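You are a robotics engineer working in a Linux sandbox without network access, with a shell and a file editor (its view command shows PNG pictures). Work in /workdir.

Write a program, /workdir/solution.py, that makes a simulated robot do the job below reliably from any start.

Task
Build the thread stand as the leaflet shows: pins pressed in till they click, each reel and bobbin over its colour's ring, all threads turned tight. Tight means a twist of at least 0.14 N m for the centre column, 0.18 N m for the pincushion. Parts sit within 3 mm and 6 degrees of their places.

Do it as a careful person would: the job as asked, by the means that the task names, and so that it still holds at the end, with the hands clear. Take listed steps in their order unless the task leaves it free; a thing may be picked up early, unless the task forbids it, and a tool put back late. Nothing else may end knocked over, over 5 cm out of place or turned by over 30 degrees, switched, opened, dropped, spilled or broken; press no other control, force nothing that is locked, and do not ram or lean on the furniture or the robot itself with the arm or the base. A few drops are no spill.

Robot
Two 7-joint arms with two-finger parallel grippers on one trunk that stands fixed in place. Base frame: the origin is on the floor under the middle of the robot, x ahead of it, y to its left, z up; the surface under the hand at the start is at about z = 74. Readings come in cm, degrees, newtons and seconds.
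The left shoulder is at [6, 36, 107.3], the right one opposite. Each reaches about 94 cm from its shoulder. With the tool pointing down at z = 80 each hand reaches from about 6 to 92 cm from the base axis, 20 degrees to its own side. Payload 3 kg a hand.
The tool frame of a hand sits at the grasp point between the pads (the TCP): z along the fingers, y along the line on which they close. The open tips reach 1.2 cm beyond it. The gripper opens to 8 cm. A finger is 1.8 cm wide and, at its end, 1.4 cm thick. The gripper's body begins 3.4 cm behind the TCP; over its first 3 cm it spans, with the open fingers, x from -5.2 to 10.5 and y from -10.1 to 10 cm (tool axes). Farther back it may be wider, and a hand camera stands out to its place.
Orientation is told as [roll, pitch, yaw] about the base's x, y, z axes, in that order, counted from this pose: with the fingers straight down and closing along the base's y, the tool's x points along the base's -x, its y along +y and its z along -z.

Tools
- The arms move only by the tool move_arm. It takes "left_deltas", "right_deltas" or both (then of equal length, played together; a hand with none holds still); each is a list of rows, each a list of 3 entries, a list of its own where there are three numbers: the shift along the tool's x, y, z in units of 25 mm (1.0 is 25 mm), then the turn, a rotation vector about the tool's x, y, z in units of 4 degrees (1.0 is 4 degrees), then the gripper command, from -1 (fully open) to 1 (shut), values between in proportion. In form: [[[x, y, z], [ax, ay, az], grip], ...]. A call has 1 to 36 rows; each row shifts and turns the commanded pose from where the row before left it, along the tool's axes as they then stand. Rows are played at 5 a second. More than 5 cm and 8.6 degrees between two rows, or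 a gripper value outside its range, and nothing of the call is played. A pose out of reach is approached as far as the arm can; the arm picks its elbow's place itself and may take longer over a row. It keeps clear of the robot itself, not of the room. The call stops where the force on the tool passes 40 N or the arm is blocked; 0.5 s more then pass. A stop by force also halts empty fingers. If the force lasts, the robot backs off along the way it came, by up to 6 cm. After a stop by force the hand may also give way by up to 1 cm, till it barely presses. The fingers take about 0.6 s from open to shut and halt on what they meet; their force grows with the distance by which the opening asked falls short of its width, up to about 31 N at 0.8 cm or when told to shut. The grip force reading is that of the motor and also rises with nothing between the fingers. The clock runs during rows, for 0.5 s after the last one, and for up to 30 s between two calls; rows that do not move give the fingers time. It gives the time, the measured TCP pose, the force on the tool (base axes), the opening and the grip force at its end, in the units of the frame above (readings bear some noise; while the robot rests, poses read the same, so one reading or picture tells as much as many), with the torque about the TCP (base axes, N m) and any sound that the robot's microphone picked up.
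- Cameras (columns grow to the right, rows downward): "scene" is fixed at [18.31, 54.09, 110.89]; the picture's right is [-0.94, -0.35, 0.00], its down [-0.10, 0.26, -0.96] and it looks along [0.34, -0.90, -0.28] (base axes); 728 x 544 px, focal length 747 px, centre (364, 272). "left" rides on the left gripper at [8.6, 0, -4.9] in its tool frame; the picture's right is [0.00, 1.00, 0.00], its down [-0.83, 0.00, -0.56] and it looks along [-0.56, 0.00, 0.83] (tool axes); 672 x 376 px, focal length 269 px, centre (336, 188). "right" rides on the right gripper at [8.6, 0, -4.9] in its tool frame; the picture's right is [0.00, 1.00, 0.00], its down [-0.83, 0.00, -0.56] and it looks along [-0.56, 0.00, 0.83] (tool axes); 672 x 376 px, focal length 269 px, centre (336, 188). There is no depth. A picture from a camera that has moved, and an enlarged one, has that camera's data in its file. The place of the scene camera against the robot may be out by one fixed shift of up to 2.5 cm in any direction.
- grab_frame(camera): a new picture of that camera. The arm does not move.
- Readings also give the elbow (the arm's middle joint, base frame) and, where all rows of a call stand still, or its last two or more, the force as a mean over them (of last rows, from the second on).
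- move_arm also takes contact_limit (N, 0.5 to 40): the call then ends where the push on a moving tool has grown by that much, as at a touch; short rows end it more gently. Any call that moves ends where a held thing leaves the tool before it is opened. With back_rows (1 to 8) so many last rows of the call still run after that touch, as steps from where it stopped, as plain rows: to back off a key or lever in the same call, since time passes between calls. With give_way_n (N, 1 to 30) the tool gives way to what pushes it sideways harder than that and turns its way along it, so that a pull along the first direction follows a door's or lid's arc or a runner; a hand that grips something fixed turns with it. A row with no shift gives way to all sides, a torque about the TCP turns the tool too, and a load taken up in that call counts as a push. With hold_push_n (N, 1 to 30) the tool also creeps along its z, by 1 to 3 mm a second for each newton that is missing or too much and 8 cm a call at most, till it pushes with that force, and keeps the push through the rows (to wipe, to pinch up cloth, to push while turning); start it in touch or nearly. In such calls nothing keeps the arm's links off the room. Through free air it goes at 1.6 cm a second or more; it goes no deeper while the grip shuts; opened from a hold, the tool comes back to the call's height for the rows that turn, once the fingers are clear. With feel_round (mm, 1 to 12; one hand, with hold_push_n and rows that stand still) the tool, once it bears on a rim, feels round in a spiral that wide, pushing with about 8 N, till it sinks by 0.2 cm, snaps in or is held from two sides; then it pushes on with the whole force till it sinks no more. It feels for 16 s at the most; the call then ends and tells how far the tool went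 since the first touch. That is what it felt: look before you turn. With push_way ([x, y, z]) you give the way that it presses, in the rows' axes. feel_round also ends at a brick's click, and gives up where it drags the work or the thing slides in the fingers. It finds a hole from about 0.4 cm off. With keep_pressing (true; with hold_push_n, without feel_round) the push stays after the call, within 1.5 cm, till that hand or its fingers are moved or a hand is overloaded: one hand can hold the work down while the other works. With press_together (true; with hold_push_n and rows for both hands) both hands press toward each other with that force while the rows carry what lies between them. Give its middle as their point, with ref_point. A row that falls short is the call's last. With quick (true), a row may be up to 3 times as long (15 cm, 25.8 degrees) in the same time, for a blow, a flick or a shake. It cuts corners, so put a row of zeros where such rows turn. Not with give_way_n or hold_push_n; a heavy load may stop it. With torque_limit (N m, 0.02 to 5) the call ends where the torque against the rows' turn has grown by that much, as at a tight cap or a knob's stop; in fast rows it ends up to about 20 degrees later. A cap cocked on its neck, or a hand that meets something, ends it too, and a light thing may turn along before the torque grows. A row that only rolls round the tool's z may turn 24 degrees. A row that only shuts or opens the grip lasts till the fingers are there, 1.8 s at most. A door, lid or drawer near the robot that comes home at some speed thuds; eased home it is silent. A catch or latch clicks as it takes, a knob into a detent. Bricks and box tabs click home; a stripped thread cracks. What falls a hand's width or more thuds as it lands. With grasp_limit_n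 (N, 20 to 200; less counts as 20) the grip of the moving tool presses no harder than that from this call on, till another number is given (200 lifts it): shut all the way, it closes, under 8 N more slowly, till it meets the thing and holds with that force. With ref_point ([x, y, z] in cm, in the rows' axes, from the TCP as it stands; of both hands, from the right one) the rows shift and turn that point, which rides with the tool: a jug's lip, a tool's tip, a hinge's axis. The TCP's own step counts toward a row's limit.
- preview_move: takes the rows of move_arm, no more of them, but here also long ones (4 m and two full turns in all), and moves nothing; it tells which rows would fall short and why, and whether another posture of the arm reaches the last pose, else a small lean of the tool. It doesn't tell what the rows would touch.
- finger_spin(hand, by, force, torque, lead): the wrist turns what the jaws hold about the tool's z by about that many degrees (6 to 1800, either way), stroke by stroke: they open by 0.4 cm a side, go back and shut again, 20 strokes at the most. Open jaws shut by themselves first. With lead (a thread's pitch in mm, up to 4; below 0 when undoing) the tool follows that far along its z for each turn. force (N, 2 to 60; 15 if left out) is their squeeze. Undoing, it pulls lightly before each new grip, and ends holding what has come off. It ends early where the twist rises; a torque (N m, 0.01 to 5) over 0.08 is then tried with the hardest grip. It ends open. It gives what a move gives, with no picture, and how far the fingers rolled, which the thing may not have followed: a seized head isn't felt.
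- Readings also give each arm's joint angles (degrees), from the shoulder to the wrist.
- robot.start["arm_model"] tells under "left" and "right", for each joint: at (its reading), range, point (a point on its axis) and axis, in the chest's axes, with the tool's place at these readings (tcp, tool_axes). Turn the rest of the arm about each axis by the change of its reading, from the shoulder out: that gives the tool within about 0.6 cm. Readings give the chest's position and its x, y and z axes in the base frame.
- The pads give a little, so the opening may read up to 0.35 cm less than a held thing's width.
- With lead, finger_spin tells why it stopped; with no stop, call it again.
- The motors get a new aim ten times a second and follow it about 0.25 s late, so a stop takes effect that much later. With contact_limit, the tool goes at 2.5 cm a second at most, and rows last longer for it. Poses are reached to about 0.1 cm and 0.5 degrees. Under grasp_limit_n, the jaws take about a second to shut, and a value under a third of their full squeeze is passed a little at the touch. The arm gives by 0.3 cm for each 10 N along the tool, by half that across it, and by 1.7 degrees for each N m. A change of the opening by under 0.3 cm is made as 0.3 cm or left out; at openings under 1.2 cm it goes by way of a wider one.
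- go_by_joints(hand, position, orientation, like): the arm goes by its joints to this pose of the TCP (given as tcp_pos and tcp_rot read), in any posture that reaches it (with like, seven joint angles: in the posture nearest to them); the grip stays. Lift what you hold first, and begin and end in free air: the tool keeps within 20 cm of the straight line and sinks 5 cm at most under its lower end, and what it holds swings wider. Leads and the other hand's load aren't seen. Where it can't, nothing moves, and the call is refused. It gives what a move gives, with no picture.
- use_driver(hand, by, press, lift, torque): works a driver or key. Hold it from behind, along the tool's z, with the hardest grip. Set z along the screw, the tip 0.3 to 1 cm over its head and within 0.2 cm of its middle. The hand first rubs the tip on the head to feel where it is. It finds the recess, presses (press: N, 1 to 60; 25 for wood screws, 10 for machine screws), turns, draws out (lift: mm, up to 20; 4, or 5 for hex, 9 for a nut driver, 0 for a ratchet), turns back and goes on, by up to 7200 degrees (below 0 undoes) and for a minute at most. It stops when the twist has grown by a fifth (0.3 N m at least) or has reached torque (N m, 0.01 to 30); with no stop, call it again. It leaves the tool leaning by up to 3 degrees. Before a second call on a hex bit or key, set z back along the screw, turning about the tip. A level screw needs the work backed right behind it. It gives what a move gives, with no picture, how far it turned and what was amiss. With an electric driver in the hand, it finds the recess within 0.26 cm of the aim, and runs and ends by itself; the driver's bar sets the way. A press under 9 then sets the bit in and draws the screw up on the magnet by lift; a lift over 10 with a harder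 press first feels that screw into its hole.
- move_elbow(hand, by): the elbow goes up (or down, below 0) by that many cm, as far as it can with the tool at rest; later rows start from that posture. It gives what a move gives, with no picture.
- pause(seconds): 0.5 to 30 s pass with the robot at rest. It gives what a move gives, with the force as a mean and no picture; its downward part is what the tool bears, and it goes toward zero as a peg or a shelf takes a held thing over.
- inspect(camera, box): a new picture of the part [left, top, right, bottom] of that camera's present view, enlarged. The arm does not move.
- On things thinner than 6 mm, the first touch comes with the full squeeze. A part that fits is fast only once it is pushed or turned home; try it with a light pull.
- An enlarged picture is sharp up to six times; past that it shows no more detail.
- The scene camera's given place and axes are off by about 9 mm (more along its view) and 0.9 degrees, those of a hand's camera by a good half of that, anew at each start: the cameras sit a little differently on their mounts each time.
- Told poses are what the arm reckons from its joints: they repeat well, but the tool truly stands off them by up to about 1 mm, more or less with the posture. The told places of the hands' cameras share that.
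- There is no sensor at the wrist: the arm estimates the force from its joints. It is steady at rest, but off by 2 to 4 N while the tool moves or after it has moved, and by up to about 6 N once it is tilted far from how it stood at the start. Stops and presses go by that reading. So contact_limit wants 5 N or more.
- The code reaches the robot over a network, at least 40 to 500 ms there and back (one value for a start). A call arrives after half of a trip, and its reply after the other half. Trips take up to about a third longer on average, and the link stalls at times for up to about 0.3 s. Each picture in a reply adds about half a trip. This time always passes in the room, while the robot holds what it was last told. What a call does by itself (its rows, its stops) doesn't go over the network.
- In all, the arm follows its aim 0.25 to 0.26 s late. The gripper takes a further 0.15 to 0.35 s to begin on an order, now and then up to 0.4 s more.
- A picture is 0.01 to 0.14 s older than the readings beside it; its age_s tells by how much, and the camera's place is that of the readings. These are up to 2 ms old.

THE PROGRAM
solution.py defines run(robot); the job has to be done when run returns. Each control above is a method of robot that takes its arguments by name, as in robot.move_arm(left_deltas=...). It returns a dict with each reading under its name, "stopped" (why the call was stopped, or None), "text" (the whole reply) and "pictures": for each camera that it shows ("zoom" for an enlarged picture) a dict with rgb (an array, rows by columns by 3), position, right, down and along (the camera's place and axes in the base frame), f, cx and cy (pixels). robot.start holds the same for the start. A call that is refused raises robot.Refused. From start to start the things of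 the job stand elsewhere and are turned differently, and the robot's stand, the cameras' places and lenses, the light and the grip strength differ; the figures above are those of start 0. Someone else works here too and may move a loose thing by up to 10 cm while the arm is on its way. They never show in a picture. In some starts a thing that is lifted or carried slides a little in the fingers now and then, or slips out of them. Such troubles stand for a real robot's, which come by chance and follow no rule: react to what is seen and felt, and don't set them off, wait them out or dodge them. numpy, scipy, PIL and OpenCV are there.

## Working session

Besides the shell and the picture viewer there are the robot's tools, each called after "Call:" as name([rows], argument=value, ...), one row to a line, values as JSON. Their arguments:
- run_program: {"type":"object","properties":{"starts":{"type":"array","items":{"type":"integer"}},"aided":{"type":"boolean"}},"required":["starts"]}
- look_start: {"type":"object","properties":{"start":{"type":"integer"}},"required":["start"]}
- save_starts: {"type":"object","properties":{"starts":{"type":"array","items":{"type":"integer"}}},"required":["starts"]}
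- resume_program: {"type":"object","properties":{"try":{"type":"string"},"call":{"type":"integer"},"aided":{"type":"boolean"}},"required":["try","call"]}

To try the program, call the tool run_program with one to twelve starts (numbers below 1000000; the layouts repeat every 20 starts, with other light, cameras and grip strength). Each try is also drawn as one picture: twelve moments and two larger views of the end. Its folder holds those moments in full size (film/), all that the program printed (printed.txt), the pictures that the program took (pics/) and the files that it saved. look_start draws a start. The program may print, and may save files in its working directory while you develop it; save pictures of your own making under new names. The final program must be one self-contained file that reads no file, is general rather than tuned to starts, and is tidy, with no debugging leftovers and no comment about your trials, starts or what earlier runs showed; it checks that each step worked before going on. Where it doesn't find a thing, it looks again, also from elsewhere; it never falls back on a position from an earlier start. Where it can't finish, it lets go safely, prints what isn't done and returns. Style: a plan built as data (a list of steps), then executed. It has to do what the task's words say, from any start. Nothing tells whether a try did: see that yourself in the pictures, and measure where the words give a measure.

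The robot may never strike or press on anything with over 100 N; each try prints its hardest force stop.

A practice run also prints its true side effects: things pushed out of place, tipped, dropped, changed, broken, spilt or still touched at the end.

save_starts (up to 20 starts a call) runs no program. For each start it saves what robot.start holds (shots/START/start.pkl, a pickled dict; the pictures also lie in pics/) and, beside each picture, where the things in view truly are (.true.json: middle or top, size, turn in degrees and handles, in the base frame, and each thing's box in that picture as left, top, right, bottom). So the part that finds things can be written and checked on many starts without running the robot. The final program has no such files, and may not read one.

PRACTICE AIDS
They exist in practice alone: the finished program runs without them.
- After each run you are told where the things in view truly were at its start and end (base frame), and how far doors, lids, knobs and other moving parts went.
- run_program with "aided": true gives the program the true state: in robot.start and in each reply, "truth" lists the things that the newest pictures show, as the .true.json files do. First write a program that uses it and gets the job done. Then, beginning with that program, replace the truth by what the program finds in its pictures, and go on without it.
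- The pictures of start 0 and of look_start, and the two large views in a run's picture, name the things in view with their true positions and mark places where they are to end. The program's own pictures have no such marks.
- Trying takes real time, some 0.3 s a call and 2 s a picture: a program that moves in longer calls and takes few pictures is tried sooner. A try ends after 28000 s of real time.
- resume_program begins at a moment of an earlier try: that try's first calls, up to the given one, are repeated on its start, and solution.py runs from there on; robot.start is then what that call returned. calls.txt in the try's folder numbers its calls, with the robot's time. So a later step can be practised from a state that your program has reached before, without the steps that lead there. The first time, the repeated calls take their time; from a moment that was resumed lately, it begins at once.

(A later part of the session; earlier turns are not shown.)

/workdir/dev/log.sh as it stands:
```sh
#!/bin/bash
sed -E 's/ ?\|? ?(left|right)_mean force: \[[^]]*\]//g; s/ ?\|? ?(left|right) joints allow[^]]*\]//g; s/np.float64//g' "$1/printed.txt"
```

Call:
run_program(starts=[40,41,42,43,44,45,46,47], aided=true)

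```text
start 40: the program did not end by itself; ended at 115 s after 35 calls; force stops 0; side effects: none; picture: runs/022_start40/film.png
truly, at the start (base frame, cm): stand base middle [46.0, -26.5, 75.8], turned -90.0 degrees; red reel middle [36.3, -7.9, 76.1], turned 138.0 degrees; red bobbin middle [42.3, -3.5, 74.6], turned 121.0 degrees; yellow reel middle [53.7, -13.3, 76.1], turned 90.0 degrees; yellow bobbin middle [42.2, -11.5, 74.6], turned 82.0 degrees; blue reel middle [60.7, 9.6, 76.1], turned 173.0 degrees; blue bobbin middle [33.8, -33.5, 74.6], turned 58.0 degrees; green reel middle [35.8, 0.4, 76.1], turned -91.0 degrees; green bobbin middle [44.7, -39.9, 74.6], turned 132.0 degrees; thimble middle [43.3, -57.0, 75.1], turned 34.0 degrees; button dish middle [48.6, -48.4, 74.9], turned 3.0 degrees; reel pin middle [49.5, 3.5, 78.4], turned 90.0 degrees; reel pin middle [49.5, -1.5, 78.4], turned 90.0 degrees; reel pin middle [49.5, -6.5, 78.4], turned 90.0 degrees; reel pin middle [49.5, -11.5, 78.4], turned 90.0 degrees; centre column middle [36.0, -40.5, 75.6], turned -46.0 degrees
truly, at the end (base frame, cm): stand base middle [46.0, -26.5, 75.8], turned -90.0 degrees; red reel middle [36.3, -7.9, 76.1], turned 138.0 degrees; red bobbin middle [42.3, -3.5, 74.6], turned 121.0 degrees; yellow reel middle [53.7, -13.3, 76.1], turned 90.0 degrees; yellow bobbin middle [42.2, -11.5, 74.6], turned 82.0 degrees; blue reel middle [60.7, 9.6, 76.1], turned 173.0 degrees; blue bobbin middle [33.8, -33.5, 74.6], turned 58.0 degrees; green reel middle [35.8, 0.4, 76.1], turned -91.0 degrees; green bobbin middle [44.7, -39.9, 74.6], turned 132.0 degrees; thimble middle [43.3, -57.0, 75.1], turned 34.0 degrees; button dish middle [48.6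, -48.4, 74.9], turned 3.0 degrees; reel pin middle [49.5, 3.5, 78.4], turned 90.0 degrees; reel pin middle [49.5, -1.5, 78.4], turned 90.0 degrees; reel pin middle [49.5, -6.5, 78.4], turned 90.0 degrees; reel pin middle [49.5, -11.5, 78.4], turned 90.0 degrees; centre column middle [36.0, -40.5, 75.6], turned -46.0 degrees
19 picture look_at/closer_looks
   20 t48 r move_a15  [53.01 0.41 95.40] [0.2 15.3 0.3] F[2 -2 2] w0.00 J[22 23 14 105 4 66 34] 
   21 picture look_at/closer_looks
   22 t52 r move_a17  [43.62 -23.72 86.40] [-0.2 -4.7 -61.9] F[2 -1 0] w0.00 J[17 -1 1 157 -12 23 91] 
   23 picture look_at/looks_round
   24 t57 r move_a17  [43.57 -27.45 93.58] [0.3 15.2 13.0] F[1 1 -0] w0.00 J[18 -7 -5 147 -0 56 0] 
   25 picture look_at/looks_round
   26 t61 r move_a17  [45.26 -30.61 86.41] [0.2 -5.2 87.9] F[3 -2 2] w0.00 J[19 -1 -12 157 13 23 -92] 
   27 picture look_at/looks_round
   calibrate_camera right [0.36 0.56 0.12 -0.24 0.29 0.01] [1.03 1.00 0.98] base [46.00 -26.51 74.04] -90.0 (21s)
   refit leaflet True [63.06 -16.85 74.00] ax[0.00 0.00 1.00] [0.75 0.98 3.61] (3s)
   refit rack True [49.51 -4.02 74.00] ax[0.00 0.00 1.00] [0.79 0.98 6.28] 
   seek centre column True [32.45 -36.85 75.63] ax[0.69 -0.72 -0.00] [0.73 1.00 4.78] (53s)
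   seek button dish True [48.61 -48.43 74.00] ax[0.00 0.00 1.00] [0.87 0.95 5.29] (10s)
   seek pincushion True [31.61 -51.59 74.00] ax[0.00 0.00 1.00] [0.83 0.84 2.44] (6s)
   seek green reel True [35.84 0.37 74.00] ax[0.00 0.00 1.00] [0.89 0.96 3.87] (7s)
   seek blue reel True [60.73 9.53 74.00] ax[0.00 0.00 1.00] [0.86 0.94 4.00] (4s)
   seek yellow reel True [53.66 -13.38 74.00] ax[0.00 0.00 1.00] [0.87 0.98 6.85] (8s)
   seek red reel True [36.26 -7.99 74.00] ax[0.00 0.00 1.00] [0.91 0.98 4.13] (6s)
   seek thimble True [43.27 -57.02 74.00] ax[0.00 0.00 1.00] [0.90 0.98 3.00] (10s)
   seek green bobbin True [44.63 -39.89 74.00] ax[0.00 0.00 1.00] [0.87 0.99 7.57] (12s)
   seek blue bobbin True [33.77 -33.47 74.00] ax[0.00 0.00 1.00] [0.88 0.89 5.92] (9s)
   seek yellow bobbin True [42.25 -11.47 74.00] ax[0.00 0.00 1.00] [0.81 0.83 7.57] (12s)
   seek red bobbin True [42.28 -3.47 74.00] ax[0.00 0.00 1.00] [0.89 0.96 6.00] (11s)
   28 t96 r move_a19  [38.18 -50.38 107.87] [0.1 -0.1 0.3] F[1 -2 0] w0.00 J[-12 -36 -11 151 -7 65 -18] 
   29 t104 l move_a36  [48.35 -23.82 86.35] [0.0 -4.7 -132.3] F[1 1 -0] w8.00 J[48 46 8 81 -1 52 -78] 
   30 t105 l move_a1  [48.35 -23.82 86.35] [0.0 -4.7 -132.3] F[1 1 -0] w8.00 J[48 46 8 81 -1 52 -78] 
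   31 picture look_at/looks_round
   32 t110 l move_a17  [44.83 -24.96 93.52] [0.0 15.3 -57.6] F[0 1 1] w8.00 J[61 53 -6 55 4 87 -2] 
   33 picture look_at/looks_round
   34 t114 l move_a17  [42.46 -27.60 86.32] [-0.1 -5.0 17.5] F[-0 0 2] w8.00 J[77 48 -21 81 13 53 72] 
   35 picture look_at/looks_round

start 41: the program ran to its end; ended at 478 s after 130 calls; force stops 0; side effects: none; picture: runs/022_start41/film.png
truly, at the start (base frame, cm): stand base middle [66.1, -25.9, 75.8], turned 31.0 degrees; red reel middle [82.9, 1.7, 76.1], turned -90.0 degrees; red bobbin middle [56.0, -44.9, 74.6], turned -18.0 degrees; yellow reel middle [54.8, 1.4, 76.1], turned 85.0 degrees; yellow bobbin middle [50.9, -11.5, 74.6], turned -3.0 degrees; blue reel middle [47.2, -6.0, 76.1], turned 7.0 degrees; blue bobbin middle [59.7, -10.9, 74.6], turned 132.0 degrees; green reel middle [69.2, 0.9, 76.1], turned -146.0 degrees; green bobbin middle [50.0, -34.7, 74.6], turned -175.0 degrees; thimble middle [59.4, -54.4, 75.1], turned 23.0 degrees; button dish middle [65.5, -44.5, 74.9], turned 90.0 degrees; reel pin middle [64.5, 3.5, 78.4], turned 90.0 degrees; reel pin middle [64.5, -1.5, 78.4], turned 90.0 degrees; reel pin middle [64.5, -6.5, 78.4], turned 90.0 degrees; reel pin middle [64.5, -11.5, 78.4], turned 90.0 degrees; centre column middle [47.7, -47.3, 75.6], turned 57.0 degrees
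truly, at the end (base frame, cm): stand base middle [66.1, -25.9, 75.8], turned 31.0 degrees; red reel middle [82.9, 1.7, 76.1], turned -90.0 degrees; red bobbin middle [56.0, -44.9, 74.6], turned -18.0 degrees; yellow reel middle [54.8, 1.4, 76.1], turned 85.0 degrees; yellow bobbin middle [50.9, -11.5, 74.6], turned -3.0 degrees; blue reel middle [47.2, -6.0, 76.1], turned 7.0 degrees; blue bobbin middle [59.7, -10.9, 74.6], turned 132.0 degrees; green reel middle [69.2, 0.9, 76.1], turned -146.0 degrees; green bobbin middle [50.0, -34.7, 74.6], turned -175.0 degrees; button dish middle [65.5, -44.5, 74.9], turned 90.0 degrees; reel pin middle [64.5, 3.5, 78.4], turned 90.0 degrees; reel pin middle [64.5, -1.5, 78.4], turned 90.0 degrees; reel pin middle [68.0, -14.4, 77.8], turned 90.0 degrees; reel pin middle [76.9, -23.0, 75.8], turned -35.0 degrees; centre column middle [66.1, -25.9, 81.3], turned -91.0 degrees; pincushion middle [68.6, -53.8, 76.5], turned -36.0 degrees
FORCED DROP of pin for the yellow ring after row 4 of 13 at [64.48 -3.13 80.80]
  115 t440 r move_a9  [64.46 -3.20 96.04] [0.0 -0.1 111.9] F[-1 -2 2] w1.77 J[10 29 22 97 -13 57 -75] 
  116 t442 r move_a3  [64.46 -3.19 96.04] [0.0 -0.1 111.9] F[-1 -2 1] w0.00 J[10 29 22 97 -13 57 -75] 
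  117 t449 r move_a31  [63.44 -0.31 91.37] [0.0 10.0 -70.5] F[-2 -2 0] w0.00 J[32 31 -2 98 15 49 91] 
  118 picture look_at/looks_round
  119 t453 r move_a16  [64.50 -3.21 91.70] [0.3 20.0 -5.5] F[0 1 -1] w0.00 J[21 42 8 78 6 77 31] 
  120 picture look_at/looks_round
  121 t458 r move_a16  [64.47 -3.17 91.67] [-0.3 20.0 64.3] F[-0 0 0] w0.00 J[23 42 13 78 -19 79 -24] 
  122 picture look_at/looks_round
  123 t463 r move_a16  [66.42 -5.55 91.43] [-0.1 9.9 129.6] F[0 1 2] w0.00 J[9 34 23 98 -29 52 -84] 
  124 picture look_at/looks_round
## TRUE pin for the yellow ring {'name': 'reel pin', 'centre': [64.5, -1.5, 78.4], 'size': [1.6, 1.6, 7.6], 'yaw': 90.0, 'tilt': 0, 'foot_top_z': [74.5, 82.2]}
  125 t468 r move_a15  [64.97 0.37 88.35] [0.2 19.7 75.9] F[1 1 0] w0.00 J[26 48 13 73 -22 77 -31] 
  126 picture look_at/looks_round
  127 t473 r move_a19  [66.42 -2.05 88.31] [0.2 20.1 -14.1] F[-1 -0 -0] w0.00 J[22 48 6 73 9 75 37] 
  128 picture look_at/looks_round
   next_move pin for the red ring right cost 1.9 yaw 20 tilt 0 roll 0 direct 
  129 t478 r move_a13  [64.46 3.41 85.29] [0.1 0.2 20.1] F[-1 -0 0] w1.79 J[28 43 8 88 -7 49 18] 
  130 picture pick/new
   refit pin for the red ring True [64.56 3.48 74.60] ax[0.00 -0.00 1.00] [0.69 1.00 1.00] 
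   refit fallen pin for the yellow ring False [64.50 -5.30 78.40] ax[0.00 1.00 0.00] [0.14 1.00 1.00] 
Traceback (most recent call last):
  File "solution.py", line 1797, in run
    try: _run(_Robot(robot))
         ~~~~^^^^^^^^^^^^^^^
  File "solution.py", line 1826, in _collect
    job.fetch(step); job.deliver(step)
    ~~~~~~~~~^^^^^^
  File "solution.py", line 1643, in fetch
    self.pick(transfer)
    ~~~~~~~~~^^^^^^^^^^
  File "solution.py", line 1761, in new
    t0 = _time.time(); r = old(self, *a, **k)
                           ~~~^^^^^^^^^^^^^^^
  File "solution.py", line 1443, in pick
    self.catch_up(bench.missing(picture), picture)
    ~~~~~~~~~~~~~^^^^^^^^^^^^^^^^^^^^^^^^^^^^^^^^^
  File "solution.py", line 1427, in catch_up
    self.bench.seek(name, [picture], self.bench.last_seen[name], 12)
                                     ~~~~~~~~~~~~~~~~~~~~^^^^^^
KeyError: 'fallen pin for the yellow ring'

=== END calls 130 wall 681

start 42: the program ran to its end; ended at 514 s after 158 calls; force stops 0; side effects: none; picture: runs/022_start42/film.png
truly, at the start (base frame, cm): stand base middle [44.3, -20.1, 75.8], turned -84.0 degrees; red reel middle [58.9, 2.9, 76.1], turned -19.0 degrees; red bobbin middle [57.1, -26.3, 74.6], turned 80.0 degrees; yellow reel middle [33.0, -8.7, 76.1], turned -17.0 degrees; yellow bobbin middle [60.9, 10.7, 74.6], turned -75.0 degrees; blue reel middle [44.3, 9.5, 76.1], turned -57.0 degrees; blue bobbin middle [31.3, -13.9, 74.6], turned 12.0 degrees; green reel middle [44.0, -5.6, 76.1], turned 77.0 degrees; green bobbin middle [44.3, -0.1, 74.6], turned -6.0 degrees; thimble middle [62.9, -18.3, 75.1], turned -23.0 degrees; button dish middle [57.8, -43.4, 74.9], turned -105.0 degrees; reel pin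 middle [49.5, 8.5, 78.4], turned 90.0 degrees; reel pin middle [49.5, 3.5, 78.4], turned 90.0 degrees; reel pin middle [49.5, -1.5, 78.4], turned 90.0 degrees; reel pin middle [49.5, -6.5, 78.4], turned 90.0 degrees; centre column middle [43.2, -45.8, 75.6], turned -11.0 degrees
truly, at the end (base frame, cm): stand base middle [44.3, -20.1, 75.8], turned -84.0 degrees; red reel middle [58.9, 2.9, 76.1], turned -19.0 degrees; red bobbin middle [57.1, -26.3, 74.6], turned 80.0 degrees; yellow reel middle [33.0, -8.7, 76.1], turned -17.0 degrees; yellow bobbin middle [60.9, 10.7, 74.6], turned -75.0 degrees; blue reel middle [44.3, 9.5, 76.1], turned -57.0 degrees; blue bobbin middle [31.3, -13.9, 74.6], turned 12.0 degrees; green reel middle [44.0, -5.6, 76.1], turned 77.0 degrees; green bobbin middle [44.3, -0.1, 74.6], turned -6.0 degrees; thimble middle [62.9, -18.3, 75.1], turned -23.0 degrees; button dish middle [57.8, -43.4, 74.9], turned -105.0 degrees; reel pin middle [42.2, -9.0, 74.6], turned -63.0 degrees; reel pin middle [47.2, -15.0, 76.8], turned -154.0 degrees; reel pin middle [60.8, -14.1, 74.6], turned 53.0 degrees; reel pin middle [49.5, -6.5, 78.4], turned 89.0 degrees; centre column middle [44.3, -20.1, 81.3], turned -81.0 degrees
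nd out of reach, approached as far as the arm can: row 1
  136 picture pick/new
   refit pin for the red ring True [49.53 8.50 74.60] ax[0.00 -0.00 1.00] [0.84 1.00 1.00] 
  137 t468 r move_a3  [49.56 8.54 85.21] [-0.2 -0.1 89.9] F[1 0 1] w1.82 J[30 31 16 111 -13 40 -36] 
  138 t471 r move_a9 {'contact_limit': 10} [49.53 8.50 81.23] [-0.2 -0.1 89.9] F[0 1 1] w1.82 J[31 36 15 110 -15 36 -34] 
  139 t473 r move_a3  [49.54 8.50 81.24] [-0.2 -0.1 89.9] F[1 1 1] w0.46 J[31 36 15 110 -15 36 -34] 
   pick pin for the red ring held [0.01 -0.00 6.64] ax[-0.00 -0.00 -1.00] (6s)
  140 t476 r move_a11  [43.09 -9.33 86.07] [-0.3 -0.1 86.8] F[2 2 1] w1.75 J[17 8 18 146 -6 26 -47] 
  141 t477 r move_a3  [43.09 -9.30 86.06] [-0.2 0.1 86.9] F[2 1 1] w1.75 J[17 8 18 146 -6 26 -47] 
## FORCED DROP of pin for the red ring after row 11 of 15 at [43.11 -9.31 83.22]
  142 t480 r move_a8  [43.00 -9.35 96.00] [-0.2 0.1 86.9] F[2 1 0] w1.75 J[17 -6 19 144 3 42 -53] 
  143 t481 r move_a3  [43.00 -9.35 96.00] [-0.2 0.1 86.9] F[2 1 0] w0.00 J[17 -6 19 144 3 42 -53] 
  144 t487 r move_a27  [41.81 -6.61 91.42] [0.1 10.2 -64.4] F[1 2 -0] w0.00 J[13 0 25 145 18 33 87] 
  145 picture look_at/looks_round
  146 t492 r move_a16  [43.12 -9.36 91.68] [0.0 19.8 0.5] F[-0 1 -0] w0.00 J[9 8 23 133 9 58 26] 
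  147 picture look_at/looks_round
  148 t496 r move_a16  [43.08 -9.24 91.74] [0.3 20.1 70.8] F[-1 2 -0] w0.00 J[12 8 27 132 -16 60 -21] 
  149 t497 r move_e {'by': 30} [43.08 -9.24 91.73] [0.3 20.1 70.8] F[-0 2 -0] w0.00 J[12 8 27 132 -16 60 -21] right hand out of reach, approached as far as the arm can: row 1
  150 picture look_at/looks_round
  151 t501 r move_a16  [45.32 -11.51 91.34] [-0.1 10.4 135.6] F[2 1 0] w0.00 J[7 1 26 145 -19 33 -86] 
  152 t502 r move_e {'by': 30} [45.32 -11.51 91.34] [-0.1 10.4 135.6] F[2 2 0] w0.00 J[7 1 26 145 -19 33 -86] right hand out of reach, approached as far as the arm can: row 1
  153 picture look_at/looks_round
## TRUE pin for the red ring {'name': 'reel pin', 'centre': [42.2, -9.0, 74.6], 'size': [1.6, 1.6, 7.6], 'yaw': -63.0, 'tilt': 95, 'foot_top_z': [73.1, 76.0]}
  154 t506 r move_a15  [42.39 -6.98 84.50] [0.3 19.7 82.0] F[1 1 1] w0.00 J[18 18 24 132 -26 50 -20] 
  155 picture look_at/looks_round
  156 t511 r move_a16  [44.10 -8.52 84.52] [0.2 19.8 11.8] F[0 1 1] w0.00 J[15 19 19 130 2 51 20] 
  157 picture look_at/looks_round
  158 t514 r move_a10  [44.11 -8.55 100.01] [0.2 19.7 11.8] F[1 0 -1] w0.00 J[13 2 20 125 7 72 18] 
=== END calls 158 wall 727

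start 43: the program ran to its end; ended at 487 s after 132 calls; force stops 0; side effects: none; picture: runs/022_start43/film.png
truly, at the start (base frame, cm): stand base middle [66.2, -29.0, 75.8], turned 160.0 degrees; red reel middle [54.2, 0.4, 76.1], turned 13.0 degrees; red bobbin middle [50.0, -16.1, 74.6], turned -89.0 degrees; yellow reel middle [70.8, 6.2, 76.1], turned -172.0 degrees; yellow bobbin middle [58.2, -6.3, 74.6], turned -121.0 degrees; blue reel middle [48.4, -1.0, 76.1], turned 29.0 degrees; blue bobbin middle [57.9, -14.8, 74.6], turned 146.0 degrees; green reel middle [44.9, -22.5, 76.1], turned 7.0 degrees; green bobbin middle [51.0, -30.9, 74.6], turned 27.0 degrees; thimble middle [70.8, -45.2, 75.1], turned -140.0 degrees; button dish middle [59.2, -46.6, 74.9], turned -180.0 degrees; reel pin middle [64.5, -1.5, 78.4], turned 90.0 degrees; reel pin middle [64.5, -6.5, 78.4], turned 90.0 degrees; reel pin middle [64.5, -11.5, 78.4], turned 90.0 degrees; reel pin middle [64.5, -16.5, 78.4], turned 90.0 degrees; centre column middle [55.2, -59.2, 75.6], turned 11.0 degrees
truly, at the end (base frame, cm): stand base middle [66.2, -29.0, 75.8], turned 160.0 degrees; red reel middle [54.2, 0.4, 76.1], turned 13.0 degrees; red bobbin middle [50.0, -16.1, 74.6], turned -89.0 degrees; yellow reel middle [70.8, 6.2, 76.1], turned -172.0 degrees; yellow bobbin middle [58.2, -6.3, 74.6], turned -121.0 degrees; blue reel middle [48.4, -1.0, 76.1], turned 29.0 degrees; blue bobbin middle [57.9, -14.8, 74.6], turned 146.0 degrees; green reel middle [44.9, -22.5, 76.1], turned 7.0 degrees; green bobbin middle [51.0, -30.9, 74.6], turned 27.0 degrees; thimble middle [70.8, -45.2, 75.1], turned -140.0 degrees; button dish middle [59.2,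 -46.6, 74.9], turned -180.0 degrees; reel pin middle [64.5, -1.5, 78.4], turned 90.0 degrees; reel pin middle [69.6, -19.9, 74.6], turned 9.0 degrees; reel pin middle [60.9, -28.7, 76.8], turned 178.0 degrees; reel pin middle [62.0, -22.5, 76.5], turned 154.0 degrees; centre column middle [66.2, -29.0, 81.3], turned -122.0 degrees
n for the yellow ring after row 8 of 16 at [68.63 -17.46 83.18]
  117 t452 r move_a8  [68.65 -17.46 96.07] [0.0 0.0 100.2] F[-1 -1 -1] w1.78 J[2 25 17 101 -9 54 -78] 
  118 t454 r move_a3  [68.65 -17.45 96.06] [0.0 0.0 100.2] F[-1 -1 -1] w0.00 J[2 25 17 101 -9 54 -78] 
  119 t461 r move_a31  [68.27 -14.48 91.45] [0.1 10.0 -83.4] F[-0 -2 0] w0.00 J[23 29 -7 103 18 48 89] 
  120 picture look_at/looks_round
  121 t465 r move_a16  [68.62 -17.50 91.72] [0.0 19.9 -18.6] F[-1 -4 0] w0.00 J[11 38 3 84 9 75 29] 
  122 picture look_at/looks_round
  123 t470 r move_a16  [68.64 -17.41 91.66] [0.2 19.7 51.7] F[2 -1 0] w0.00 J[13 38 9 84 -16 76 -25] 
  124 picture look_at/looks_round
  125 t474 r move_a16  [70.00 -20.19 91.39] [-0.3 10.0 116.5] F[1 -2 1] w0.00 J[-1 30 18 103 -25 49 -85] 
  126 picture look_at/looks_round
## TRUE pin for the yellow ring {'name': 'reel pin', 'centre': [69.6, -19.9, 74.6], 'size': [1.6, 1.6, 7.6], 'yaw': 9.0, 'tilt': 95, 'foot_top_z': [73.2, 76.0]}
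  127 t478 r move_a15  [70.62 -18.17 84.57] [0.1 19.8 59.3] F[2 -1 1] w0.00 J[13 46 7 82 -19 69 -31] 
  128 picture look_at/looks_round
  129 t482 r move_a16  [71.57 -20.30 84.56] [0.0 19.9 -10.5] F[-1 -2 1] w0.00 J[10 49 2 76 6 74 20] 
  130 picture look_at/looks_round
   next_move pin for the red ring right cost 1.8 yaw -30 tilt 0 roll 0 direct 
  131 t487 r move_a14  [64.63 -1.50 85.35] [0.4 0.0 -29.9] F[-0 -3 0] w1.78 J[32 38 -2 96 2 45 59] 
  132 picture pick/new
   refit pin for the red ring True [64.65 -1.52 74.60] ax[0.00 0.00 1.00] [0.70 1.00 1.00] 
   refit fallen pin for the green ring False [65.44 -24.11 76.50] ax[-0.91 0.42 0.00] [-0.01 1.00 0.92] 
Traceback (most recent call last):
  File "solution.py", line 1797, in run
    try: _run(_Robot(robot))
         ~~~~^^^^^^^^^^^^^^^
  File "solution.py", line 1826, in _collect
    job.fetch(step); job.deliver(step)
    ~~~~~~~~~^^^^^^
  File "solution.py", line 1643, in fetch
    self.pick(transfer)
    ~~~~~~~~~^^^^^^^^^^
  File "solution.py", line 1761, in new
    t0 = _time.time(); r = old(self, *a, **k)
                           ~~~^^^^^^^^^^^^^^^
  File "solution.py", line 1443, in pick
    self.catch_up(bench.missing(picture), picture)
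    ~~~~~~~~~~~~~^^^^^^^^^^^^^^^^^^^^^^^^^^^^^^^^^
  File "solution.py", line 1427, in catch_up
    self.bench.seek(name, [picture], self.bench.last_seen[name], 12)
                                     ~~~~~~~~~~~~~~~~~~~~^^^^^^
KeyError: 'fallen pin for the green ring'

=== END calls 132 wall 703

start 44: the program ran to its end; ended at 547 s after 155 calls; force stops 0; side effects: none; picture: runs/022_start44/film.png
truly, at the start (base frame, cm): stand base middle [62.0, -21.8, 75.8], turned -91.0 degrees; red reel middle [76.9, -17.7, 76.1], turned 176.0 degrees; red bobbin middle [60.1, -47.1, 74.6], turned -33.0 degrees; yellow reel middle [51.6, 3.8, 76.1], turned -59.0 degrees; yellow bobbin middle [44.7, -21.0, 74.6], turned -29.0 degrees; blue reel middle [51.0, -12.5, 76.1], turned -58.0 degrees; blue bobbin middle [51.0, -41.7, 74.6], turned 120.0 degrees; green reel middle [75.0, -12.1, 76.1], turned 118.0 degrees; green bobbin middle [49.3, -20.5, 74.6], turned 56.0 degrees; thimble middle [51.2, -33.0, 75.1], turned -64.0 degrees; button dish middle [71.6, -44.7, 74.9], turned 91.0 degrees; reel pin middle [64.5, 8.5, 78.4], turned 90.0 degrees; reel pin middle [64.5, 3.5, 78.4], turned 90.0 degrees; reel pin middle [64.5, -1.5, 78.4], turned 90.0 degrees; reel pin middle [64.5, -6.5, 78.4], turned 90.0 degrees; centre column middle [51.6, -6.6, 75.6], turned -6.0 degrees
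truly, at the end (base frame, cm): stand base middle [62.0, -21.8, 75.8], turned -91.0 degrees; red reel middle [76.9, -17.7, 76.1], turned 176.0 degrees; yellow reel middle [51.6, 3.8, 76.1], turned -59.0 degrees; yellow bobbin middle [44.7, -21.0, 74.6], turned -29.0 degrees; blue reel middle [50.6, -26.2, 76.1], turned -58.0 degrees; green reel middle [75.0, -12.1, 76.1], turned 118.0 degrees; green bobbin middle [49.3, -20.5, 74.6], turned 56.0 degrees; button dish middle [71.6, -44.7, 74.9], turned 91.0 degrees; reel pin middle [64.5, 8.5, 78.4], turned 90.0 degrees; reel pin middle [64.5, 3.5, 78.4], turned 89.0 degrees; reel pin middle [66.0, -22.0, 76.8], turned -140.0 degrees; reel pin middle [57.2, -23.5, 76.8], turned 176.0 degrees; centre column middle [62.0, -21.8, 81.3], turned -7.0 degrees; pincushion middle [58.7, -36.2, 76.5], turned 7.0 degrees; burnt element middle [58.5, 23.0, 75.1], turned 0.0 degrees; handle nut middle [60.0, 38.5, 86.7], turned -90.0 degrees

## FORCED DROP of pin for the yellow ring after row 4 of 11 at [64.79 2.13 80.78]
  140 t513 r move_a9  [64.76 2.20 96.00] [-0.1 -0.2 99.9] F[1 0 -1] w1.80 J[19 34 18 88 -11 60 -61] 
  141 t514 r move_a3  [64.76 2.20 96.00] [-0.1 -0.2 99.9] F[1 0 -1] w0.00 J[19 34 18 88 -11 60 -61] 
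  142 t521 r move_a29  [63.74 4.92 91.39] [-0.2 10.0 -67.2] F[0 0 -1] w0.00 J[39 37 -7 89 17 54 90] 
  143 picture look_at/looks_round
  144 t525 r move_a16  [64.93 2.06 91.68] [0.1 20.0 -2.2] F[-1 0 1] w0.00 J[27 49 4 65 8 83 31] 
  145 picture look_at/looks_round
  146 t529 r move_a16  [64.91 2.16 91.63] [-0.1 20.2 67.8] F[0 0 -0] w0.00 J[31 50 8 64 -17 84 -26] 
  147 picture look_at/looks_round
  148 t533 r move_a16  [67.01 -0.08 91.42] [-0.1 10.1 132.7] F[-1 0 -1] w0.00 J[17 38 19 89 -27 55 -85] 
  149 picture look_at/looks_round
## TRUE pin for the yellow ring {'name': 'reel pin', 'centre': [64.5, 3.5, 78.4], 'size': [1.6, 1.6, 7.6], 'yaw': 89.0, 'tilt': 0, 'foot_top_z': [74.5, 82.2]}
  150 t537 r move_a15  [64.98 5.43 88.32] [0.0 20.0 79.1] F[1 -0 0] w0.00 J[33 55 9 60 -20 82 -34] 
  151 picture look_at/looks_round
  152 t542 r move_a19  [66.57 3.14 88.29] [0.1 20.2 -10.9] F[-0 1 2] w0.00 J[27 55 4 60 10 81 38] 
  153 picture look_at/looks_round
   next_move pin for the red ring right cost 1.8 yaw 80 tilt 0 roll 0 direct 
  154 t547 r move_a19  [64.58 8.61 85.21] [0.1 0.2 79.9] F[-0 0 -0] w1.80 J[26 50 15 78 -14 55 -36] 
  155 picture pick/new
   refit pin for the red ring True [64.45 8.68 74.60] ax[0.00 -0.00 1.00] [0.80 1.00 0.75] 
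   refit fallen pin for the yellow ring False [64.43 -0.30 78.40] ax[0.02 1.00 0.00] [-0.02 1.00 0.92] 
Traceback (most recent call last):
  File "solution.py", line 1797, in run
    try: _run(_Robot(robot))
         ~~~~^^^^^^^^^^^^^^^
  File "solution.py", line 1826, in _collect
    job.fetch(step); job.deliver(step)
    ~~~~~~~~~^^^^^^
  File "solution.py", line 1643, in fetch
    self.pick(transfer)
    ~~~~~~~~~^^^^^^^^^^
  File "solution.py", line 1761, in new
    t0 = _time.time(); r = old(self, *a, **k)
                           ~~~^^^^^^^^^^^^^^^
  File "solution.py", line 1443, in pick
    self.catch_up(bench.missing(picture), picture)
    ~~~~~~~~~~~~~^^^^^^^^^^^^^^^^^^^^^^^^^^^^^^^^^
  File "solution.py", line 1427, in catch_up
    self.bench.seek(name, [picture], self.bench.last_seen[name], 12)
                                     ~~~~~~~~~~~~~~~~~~~~^^^^^^
KeyError: 'fallen pin for the yellow ring'

=== END calls 155 wall 816

start 45: the program ran to its end; ended at 469 s after 111 calls; force stops 0; side effects: none; picture: runs/022_start45/film.png
truly, at the start (base frame, cm): stand base middle [57.0, -24.9, 75.8], turned 92.0 degrees; red reel middle [53.6, -0.5, 76.1], turned -111.0 degrees; red bobbin middle [41.0, -52.0, 74.6], turned -169.0 degrees; yellow reel middle [47.1, -6.5, 76.1], turned 76.0 degrees; yellow bobbin middle [42.2, 1.8, 74.6], turned -111.0 degrees; blue reel middle [64.8, -5.4, 76.1], turned -85.0 degrees; blue bobbin middle [68.3, -19.5, 74.6], turned -101.0 degrees; green reel middle [53.7, -7.7, 76.1], turned 152.0 degrees; green bobbin middle [40.4, -27.4, 74.6], turned 60.0 degrees; thimble middle [42.7, -42.1, 75.1], turned -85.0 degrees; button dish middle [51.7, -44.3, 74.9], turned 80.0 degrees;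 reel pin middle [59.5, 3.5, 78.4], turned 90.0 degrees; reel pin middle [59.5, -1.5, 78.4], turned 90.0 degrees; reel pin middle [59.5, -6.5, 78.4], turned 90.0 degrees; reel pin middle [59.5, -11.5, 78.4], turned 90.0 degrees; centre column middle [42.2, -20.3, 75.6], turned 173.0 degrees
truly, at the end (base frame, cm): stand base middle [57.0, -24.9, 75.8], turned 92.0 degrees; red reel middle [53.6, -0.5, 76.1], turned -111.0 degrees; red bobbin middle [41.0, -52.0, 74.6], turned -169.0 degrees; yellow reel middle [47.1, -6.5, 76.1], turned 76.0 degrees; yellow bobbin middle [42.2, 1.8, 74.6], turned -111.0 degrees; blue reel middle [64.9, -5.4, 76.1], turned -86.0 degrees; blue bobbin middle [68.3, -19.5, 74.6], turned -101.0 degrees; green reel middle [53.7, -7.7, 76.1], turned 152.0 degrees; green bobbin middle [40.4, -27.4, 74.6], turned 60.0 degrees; thimble middle [42.7, -42.1, 75.1], turned -85.0 degrees; button dish middle [51.7, -44.3, 74.9], turned 80.0 degrees; reel pin middle [59.5, 3.5, 78.4], turned 90.0 degrees; reel pin middle [59.5, -1.5, 78.4], turned 90.0 degrees; reel pin middle [55.7, -14.2, 75.9], turned 158.0 degrees; reel pin middle [63.8, -8.2, 74.6], turned -1.0 degrees; centre column middle [57.0, -24.9, 81.3], turned -127.0 degrees
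 blue ring after row 5 of 9 at [57.30 -11.71 81.02]
   96 t428 r move_a9  [57.26 -11.68 96.02] [-0.3 0.1 81.2] F[-0 -1 2] w1.78 J[18 11 8 122 -2 47 -54] 
   97 t430 r move_a3  [57.27 -11.67 96.01] [-0.3 0.1 81.2] F[-0 -1 1] w0.00 J[18 11 8 122 -2 47 -54] 
   98 t436 r move_a27  [56.38 -8.76 91.38] [0.1 9.9 -74.5] F[1 -1 0] w0.00 J[33 16 -6 123 18 40 88] 
   99 picture look_at/looks_round
  100 t441 r move_a16  [57.24 -11.71 91.63] [-0.2 20.1 -9.6] F[0 -2 2] w0.00 J[22 23 1 108 11 66 26] 
  101 picture look_at/looks_round
  102 t446 r move_a16  [57.20 -11.64 91.69] [-0.3 20.1 60.3] F[-0 -1 2] w0.00 J[23 23 6 108 -14 67 -24] 
  103 picture look_at/looks_round
  104 t450 r move_a16  [59.00 -14.15 91.39] [0.0 10.0 125.4] F[0 -4 0] w0.00 J[11 16 14 123 -21 41 -86] 
  105 picture look_at/looks_round
## TRUE pin for the blue ring {'name': 'reel pin', 'centre': [55.7, -14.2, 75.9], 'size': [1.6, 1.6, 7.6], 'yaw': 158.0, 'tilt': 66, 'foot_top_z': [73.6, 78.2]}
  106 t455 r move_a15  [56.29 -12.32 85.80] [0.0 20.2 69.0] F[-0 -3 2] w0.00 J[23 27 6 113 -19 58 -28] 
  107 picture look_at/looks_round
  108 t461 r move_a22  [57.12 -15.46 85.81] [0.2 20.3 -41.0] F[-0 0 1] w0.00 J[20 24 -3 118 24 51 41] 
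  109 picture look_at/looks_round
   next_move pin for the yellow ring right cost 2.0 yaw 100 tilt -0 roll 0 direct 
  110 t469 r move_a26  [59.43 -1.38 85.26] [0.1 -0.2 100.3] F[1 -2 1] w1.82 J[17 33 17 108 -14 41 -59] 
  111 picture pick/new
   refit pin for the yellow ring True [59.50 -1.43 74.60] ax[0.00 -0.00 1.00] [0.80 1.00 1.00] 
   refit fallen pin for the green ring False [60.00 -8.13 74.60] ax[1.00 -0.02 0.00] [0.07 1.00 0.78] 
Traceback (most recent call last):
  File "solution.py", line 1797, in run
    try: _run(_Robot(robot))
         ~~~~^^^^^^^^^^^^^^^
  File "solution.py", line 1826, in _collect
    job.fetch(step); job.deliver(step)
    ~~~~~~~~~^^^^^^
  File "solution.py", line 1643, in fetch
    self.pick(transfer)
    ~~~~~~~~~^^^^^^^^^^
  File "solution.py", line 1761, in new
    t0 = _time.time(); r = old(self, *a, **k)
                           ~~~^^^^^^^^^^^^^^^
  File "solution.py", line 1443, in pick
    self.catch_up(bench.missing(picture), picture)
    ~~~~~~~~~~~~~^^^^^^^^^^^^^^^^^^^^^^^^^^^^^^^^^
  File "solution.py", line 1427, in catch_up
    self.bench.seek(name, [picture], self.bench.last_seen[name], 12)
                                     ~~~~~~~~~~~~~~~~~~~~^^^^^^
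KeyError: 'fallen pin for the green ring'

=== END calls 111 wall 700

start 46: the program ran to its end; ended at 619 s after 167 calls; force stops 0; side effects: none; picture: runs/022_start46/film.png
truly, at the start (base frame, cm): stand base middle [60.9, -22.6, 75.8], turned -95.0 degrees; red reel middle [51.7, 11.1, 76.1], turned -138.0 degrees; red bobbin middle [51.1, 3.7, 74.6], turned 14.0 degrees; yellow reel middle [58.1, 14.3, 76.1], turned 144.0 degrees; yellow bobbin middle [81.9, 6.0, 74.6], turned 119.0 degrees; blue reel middle [55.4, -4.0, 76.1], turned -113.0 degrees; blue bobbin middle [53.6, -46.6, 74.6], turned -172.0 degrees; green reel middle [76.9, -23.7, 76.1], turned 145.0 degrees; green bobbin middle [49.2, -29.4, 74.6], turned -103.0 degrees; thimble middle [49.8, -19.1, 75.1], turned 139.0 degrees; button dish middle [65.8, -44.5, 74.9], turned -18.0 degrees; reel pin middle [64.5, 8.5, 78.4], turned 90.0 degrees; reel pin middle [64.5, 3.5, 78.4], turned 90.0 degrees; reel pin middle [64.5, -1.5, 78.4], turned 90.0 degrees; reel pin middle [64.5, -6.5, 78.4], turned 90.0 degrees; centre column middle [46.1, -38.0, 75.6], turned -173.0 degrees
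truly, at the end (base frame, cm): stand base middle [60.9, -22.6, 75.8], turned -95.0 degrees; red reel middle [51.7, 11.1, 76.1], turned -138.0 degrees; red bobbin middle [51.1, 3.7, 74.6], turned 14.0 degrees; yellow reel middle [58.1, 14.3, 76.1], turned 144.0 degrees; yellow bobbin middle [81.9, 6.0, 74.6], turned 119.0 degrees; blue reel middle [55.4, -4.0, 76.1], turned -113.0 degrees; blue bobbin middle [53.6, -46.6, 74.6], turned -172.0 degrees; green reel middle [76.9, -23.7, 76.1], turned 145.0 degrees; green bobbin middle [49.2, -29.4, 74.6], turned -103.0 degrees; thimble middle [49.8, -19.1, 75.1], turned 139.0 degrees; button dish middle [65.8, -44.5, 74.9], turned -18.0 degrees; reel pin middle [55.1, -8.3, 74.6], turned 140.0 degrees; reel pin middle [64.8, -5.9, 76.1], turned -163.0 degrees; reel pin middle [64.9, -27.0, 76.8], turned -150.0 degrees; reel pin middle [53.6, -15.9, 75.8], turned 110.0 degrees; centre column middle [60.9, -22.6, 81.3], turned 105.0 degrees
roll 0 direct 
  144 t562 r move_a19  [64.62 8.60 85.19] [0.1 0.1 70.0] F[1 -0 -1] w1.81 J[26 50 15 78 -14 54 -26] 
  145 picture pick/new
   refit pin for the red ring True [64.64 8.68 74.60] ax[0.00 -0.00 1.00] [0.78 1.00 1.00] 
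  146 t565 r move_a3  [64.64 8.73 85.17] [0.1 0.1 70.0] F[0 -1 -1] w1.81 J[26 50 15 78 -14 55 -26] 
  147 t568 r move_a9 {'contact_limit': 10} [64.62 8.77 81.24] [0.1 0.1 70.0] F[1 0 0] w1.81 J[27 54 14 77 -15 52 -25] 
  148 t570 r move_a5  [64.65 8.63 81.15] [0.1 0.1 70.0] F[1 1 0] w1.81 J[27 54 14 77 -15 52 -25] 
  149 t572 r move_a3  [64.65 8.64 81.16] [0.1 0.1 70.0] F[1 1 0] w0.48 J[27 54 14 77 -15 52 -25] 
   pick pin for the red ring held [-0.05 0.00 6.56] ax[0.00 0.00 -1.00] (7s)
  150 t575 r move_a10  [60.42 -10.91 83.90] [-0.1 -0.3 74.0] F[1 0 -0] w1.78 J[9 29 16 116 -13 36 -40] 
  151 t577 r move_a3  [60.43 -10.90 83.87] [0.0 -0.2 73.9] F[1 0 -0] w1.78 J[9 30 16 116 -13 36 -40] 
## FORCED DROP of pin for the red ring after row 10 of 13 at [60.44 -10.85 81.11]
  152 t579 r move_a9  [60.42 -10.89 95.98] [0.0 -0.1 73.9] F[1 1 -1] w1.78 J[6 17 20 115 -7 50 -44] 
  153 t581 r move_a3  [60.42 -10.90 95.97] [0.0 -0.1 73.9] F[1 1 -1] w0.00 J[6 17 20 115 -7 50 -44] 
  154 t588 r move_a27  [59.75 -7.90 91.37] [-0.1 10.2 -75.0] F[0 1 -1] w0.00 J[22 21 4 116 13 42 91] 
  155 picture look_at/looks_round
  156 t593 r move_a16  [60.51 -10.88 91.63] [0.3 20.1 -10.1] F[2 1 -1] w0.00 J[11 29 12 100 6 68 30] 
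  157 picture look_at/looks_round
  158 t598 r move_a16  [60.49 -10.84 91.62] [0.2 20.1 60.1] F[2 0 -1] w0.00 J[13 30 17 99 -20 71 -21] 
  159 picture look_at/looks_round
  160 t603 r move_a16  [62.30 -13.34 91.32] [0.0 10.0 124.8] F[-0 1 0] w0.00 J[-1 23 26 115 -28 46 -82] 
  161 t604 r move_e {'by': 30} [62.30 -13.34 91.32] [0.0 10.0 124.8] F[-0 0 -0] w0.00 J[-1 23 26 115 -28 46 -82] right hand out of reach, approached as far as the arm can: row 1
  162 picture look_at/looks_round
## TRUE pin for the red ring {'name': 'reel pin', 'centre': [55.1, -8.3, 74.6], 'size': [1.6, 1.6, 7.6], 'yaw': 140.0, 'tilt': 95, 'foot_top_z': [73.4, 75.8]}
  163 t609 r move_a14  [55.52 -6.34 84.54] [0.1 19.7 74.8] F[2 0 -2] w0.00 J[18 32 18 108 -26 60 -24] 
  164 picture look_at/looks_round
  165 t615 r move_a19  [56.92 -8.83 84.53] [0.2 20.3 -15.0] F[1 1 -1] w0.00 J[14 32 11 108 8 57 34] 
  166 picture look_at/looks_round
  167 t619 r move_a10  [56.96 -8.91 100.02] [0.1 20.3 -15.1] F[1 1 -1] w0.00 J[13 18 12 103 10 74 36] 
=== END calls 167 wall 789

start 47: the program ran to its end; ended at 473 s after 126 calls; force stops 0; side effects: none; picture: runs/022_start47/film.png
truly, at the start (base frame, cm): stand base middle [66.4, -19.6, 75.8], turned 83.0 degrees; red reel middle [42.8, -9.8, 76.1], turned -110.0 degrees; red bobbin middle [42.0, -31.6, 74.6], turned -9.0 degrees; yellow reel middle [71.6, -3.5, 76.1], turned -70.0 degrees; yellow bobbin middle [50.4, -18.8, 74.6], turned 57.0 degrees; blue reel middle [78.8, 8.2, 76.1], turned -82.0 degrees; blue bobbin middle [50.8, -9.2, 74.6], turned 138.0 degrees; green reel middle [51.8, 1.3, 76.1], turned 6.0 degrees; green bobbin middle [43.7, -17.9, 74.6], turned -130.0 degrees; thimble middle [42.0, -36.2, 75.1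], turned 164.0 degrees; button dish middle [54.7, -40.4, 74.9], turned 80.0 degrees; reel pin middle [59.5, 8.5, 78.4], turned 90.0 degrees; reel pin middle [59.5, 3.5, 78.4], turned 90.0 degrees; reel pin middle [59.5, -1.5, 78.4], turned 90.0 degrees; reel pin middle [59.5, -6.5, 78.4], turned 90.0 degrees; centre column middle [46.5, -26.4, 75.6], turned 2.0 degrees
truly, at the end (base frame, cm): stand base middle [66.4, -19.6, 75.8], turned 83.0 degrees; red reel middle [42.8, -9.8, 76.1], turned -110.0 degrees; red bobbin middle [42.0, -31.6, 74.6], turned -9.0 degrees; yellow reel middle [71.6, -3.5, 76.1], turned -70.0 degrees; yellow bobbin middle [50.4, -18.8, 74.6], turned 57.0 degrees; blue reel middle [78.8, 8.2, 76.1], turned -82.0 degrees; blue bobbin middle [50.8, -9.2, 74.6], turned 138.0 degrees; green reel middle [51.8, 1.3, 76.1], turned 6.0 degrees; green bobbin middle [43.7, -17.9, 74.6], turned -130.0 degrees; thimble middle [42.0, -36.2, 75.1], turned 164.0 degrees; button dish middle [54.7, -40.4, 74.9], turned 80.0 degrees; reel pin middle [59.5, 8.5, 78.4], turned 90.0 degrees; reel pin middle [65.1, -9.0, 74.6], turned -104.0 degrees; reel pin middle [63.6, -14.0, 76.8], turned -10.0 degrees; reel pin middle [70.5, -5.0, 74.6], turned 42.0 degrees; centre column middle [66.4, -19.6, 81.3], turned -66.0 degrees
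 -47] 
  111 t440 r move_a3  [62.31 -7.83 96.04] [0.2 -0.1 81.2] F[0 0 1] w0.00 J[3 23 26 107 -12 53 -47] 
  112 t446 r move_a27  [61.36 -4.89 91.44] [-0.2 10.0 -73.2] F[0 -1 1] w0.00 J[20 25 8 109 9 45 94] 
  113 picture look_at/looks_round
  114 t450 r move_a16  [62.26 -7.82 91.68] [0.0 20.0 -8.3] F[-0 1 0] w0.00 J[10 35 17 92 1 72 33] 
  115 picture look_at/looks_round
  116 t455 r move_a16  [62.25 -7.78 91.67] [0.0 20.2 61.8] F[-2 1 -1] w0.00 J[12 36 22 91 -23 75 -20] 
  117 picture look_at/looks_round
  118 t459 r move_a16  [64.01 -10.21 91.50] [-0.1 9.7 126.6] F[0 1 1] w0.00 J[-5 29 33 108 -34 50 -79] 
  119 t460 r move_e {'by': 30} [64.01 -10.21 91.39] [-0.1 9.7 126.6] F[0 0 0] w0.00 J[4 27 24 108 -28 48 -83] right hand out of reach, approached as far as the arm can: row 1
  120 picture look_at/looks_round
## TRUE pin for the yellow ring {'name': 'reel pin', 'centre': [70.5, -5.0, 74.6], 'size': [1.6, 1.6, 7.6], 'yaw': 42.0, 'tilt': 95, 'foot_top_z': [73.3, 75.9]}
  121 t464 r move_a15  [71.11 -3.17 84.49] [-0.2 20.1 70.8] F[0 0 1] w0.00 J[24 61 11 55 -22 81 -33] 
  122 picture look_at/looks_round
  123 t469 r move_a19  [72.41 -5.63 84.56] [-0.1 20.3 -19.1] F[0 -1 1] w0.00 J[17 62 7 54 7 80 39] 
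  124 picture look_at/looks_round
   next_move pin for the red ring right cost 1.8 yaw -20 tilt 0 roll 0 direct 
  125 t473 r move_a14  [59.51 8.49 85.21] [-0.1 0.0 -19.8] F[2 2 1] w1.79 J[37 41 3 92 -3 48 61] 
  126 picture pick/new
   refit pin for the red ring True [59.61 8.56 74.60] ax[0.00 0.00 1.00] [0.74 1.00 1.00] 
   refit fallen pin for the blue ring False [59.86 -13.34 76.80] ax[0.98 -0.17 0.00] [-0.00 1.00 1.00] 
Traceback (most recent call last):
  File "solution.py", line 1797, in run
    try: _run(_Robot(robot))
         ~~~~^^^^^^^^^^^^^^^
  File "solution.py", line 1826, in _collect
    job.fetch(step); job.deliver(step)
    ~~~~~~~~~^^^^^^
  File "solution.py", line 1643, in fetch
    self.pick(transfer)
    ~~~~~~~~~^^^^^^^^^^
  File "solution.py", line 1761, in new
    t0 = _time.time(); r = old(self, *a, **k)
                           ~~~^^^^^^^^^^^^^^^
  File "solution.py", line 1443, in pick
    self.catch_up(bench.missing(picture), picture)
    ~~~~~~~~~~~~~^^^^^^^^^^^^^^^^^^^^^^^^^^^^^^^^^
  File "solution.py", line 1427, in catch_up
    self.bench.seek(name, [picture], self.bench.last_seen[name], 12)
                                     ~~~~~~~~~~~~~~~~~~~~^^^^^^
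KeyError: 'fallen pin for the blue ring'

=== END calls 126 wall 692
```

```bash
cd /workdir; ls runs/022_start40 | tr '\n' ' '; tail -5 runs/022_start40/calls.txt; tail -3 runs/022_start40/printed.txt | cut -c1-200; free -m; cat /sys/fs/cgroup/memory.max /sys/fs/cgroup/memory.peak /sys/fs/cgroup/memory.events 2>/dev/null; dmesg 2>/dev/null | tail -5; for s in 41 42 43 44 45 46 47; do dev/log.sh runs/022_start$s | grep -E "calibrate|!!|move_e|left the tool" | cut -c1-150 | grep -v move_e; done
```

```text
calls.txt film film.png o006.jpg o009.jpg o011.jpg o013.jpg o015.jpg o017.jpg o019.jpg o021.jpg o023.jpg o025.jpg o027.jpg o031.jpg o033.jpg pics printed.txt solution.py 31 105.0 s inspect
32 109.5 s move_arm
33 109.8 s inspect
34 114.2 s move_arm
35 114.3 s inspect
   33 picture look_at/looks_round
   34 t114 l move_a17  [42.46 -27.60 86.32] [-0.1 -5.0 17.5] F[-0 0 2] w8.00 J[77 48 -21 81 13 53 72] 
   35 picture look_at/looks_round
               total        used        free      shared  buff/cache   available
Mem:            3984         352        3582          13         270        3632
Swap:              0           0           0
   calibrate_camera right [-0.52 -0.07 0.67 0.26 0.16 0.04] [1.03 1.00 0.98] base [66.11 -25.94 74.02] 30.5 (23s)
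   calibrate_camera left [0.28 -0.41 0.37 -0.64 -0.02 0.15] [0.99 1.00 1.02] base [66.12 -25.83 74.02] 30.2 (14s)
   calibrate_camera right [-0.04 0.19 -1.00 -0.55 0.40 0.12] [0.98 1.00 1.06] base [44.29 -20.08 73.97] -84.0 (32s)
   calibrate_camera left [0.11 -0.39 -0.62 0.50 -0.01 0.34] [0.91 1.00 1.11] base [44.24 -20.07 73.98] -84.0 (11s)
   calibrate_camera right [-0.09 -0.20 -0.00 0.03 0.00 0.70] [1.01 1.00 1.06] base [66.31 -29.03 74.02] 160.4 (22s)
   calibrate_camera left [0.43 0.37 -1.24 -0.07 -0.20 -0.40] [0.97 1.00 1.10] base [66.36 -28.91 74.03] 160.5 (266s)
   calibrate_camera right [0.49 0.13 0.61 0.21 -0.37 -0.01] [0.92 1.00 1.09] base [61.95 -21.74 74.03] -91.3 (23s)
   calibrate_camera left [-0.17 -0.31 -0.31 -0.44 0.45 -0.58] [0.95 1.00 1.08] base [61.93 -21.87 74.03] -91.4 (12s)
   calibrate_camera right [0.15 0.15 -0.74 -0.02 0.13 -0.10] [1.02 1.00 1.01] base [57.02 -24.91 74.02] 91.9 (21s)
   calibrate_camera left [-0.51 0.25 1.13 -0.17 -0.34 0.08] [1.01 1.00 1.02] base [57.09 -24.94 74.02] 91.6 (262s)
   calibrate_camera right [-0.18 0.16 -0.14 -0.16 0.05 0.01] [0.97 1.00 1.04] base [61.01 -22.59 74.05] -95.3 (25s)
   calibrate_camera left [-0.44 -0.30 -0.37 -0.24 0.41 -0.28] [0.94 1.00 1.07] base [60.90 -22.58 74.05] -94.8 (14s)
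   calibrate_camera right [0.08 -0.16 0.42 0.39 0.29 -0.30] [1.07 1.00 0.97] base [66.46 -19.57 74.03] 82.6 (19s)
   calibrate_camera left [0.45 -0.32 1.01 0.64 -0.16 0.21] [1.02 1.00 0.99] base [66.41 -19.50 74.03] 82.7 (15s)
```

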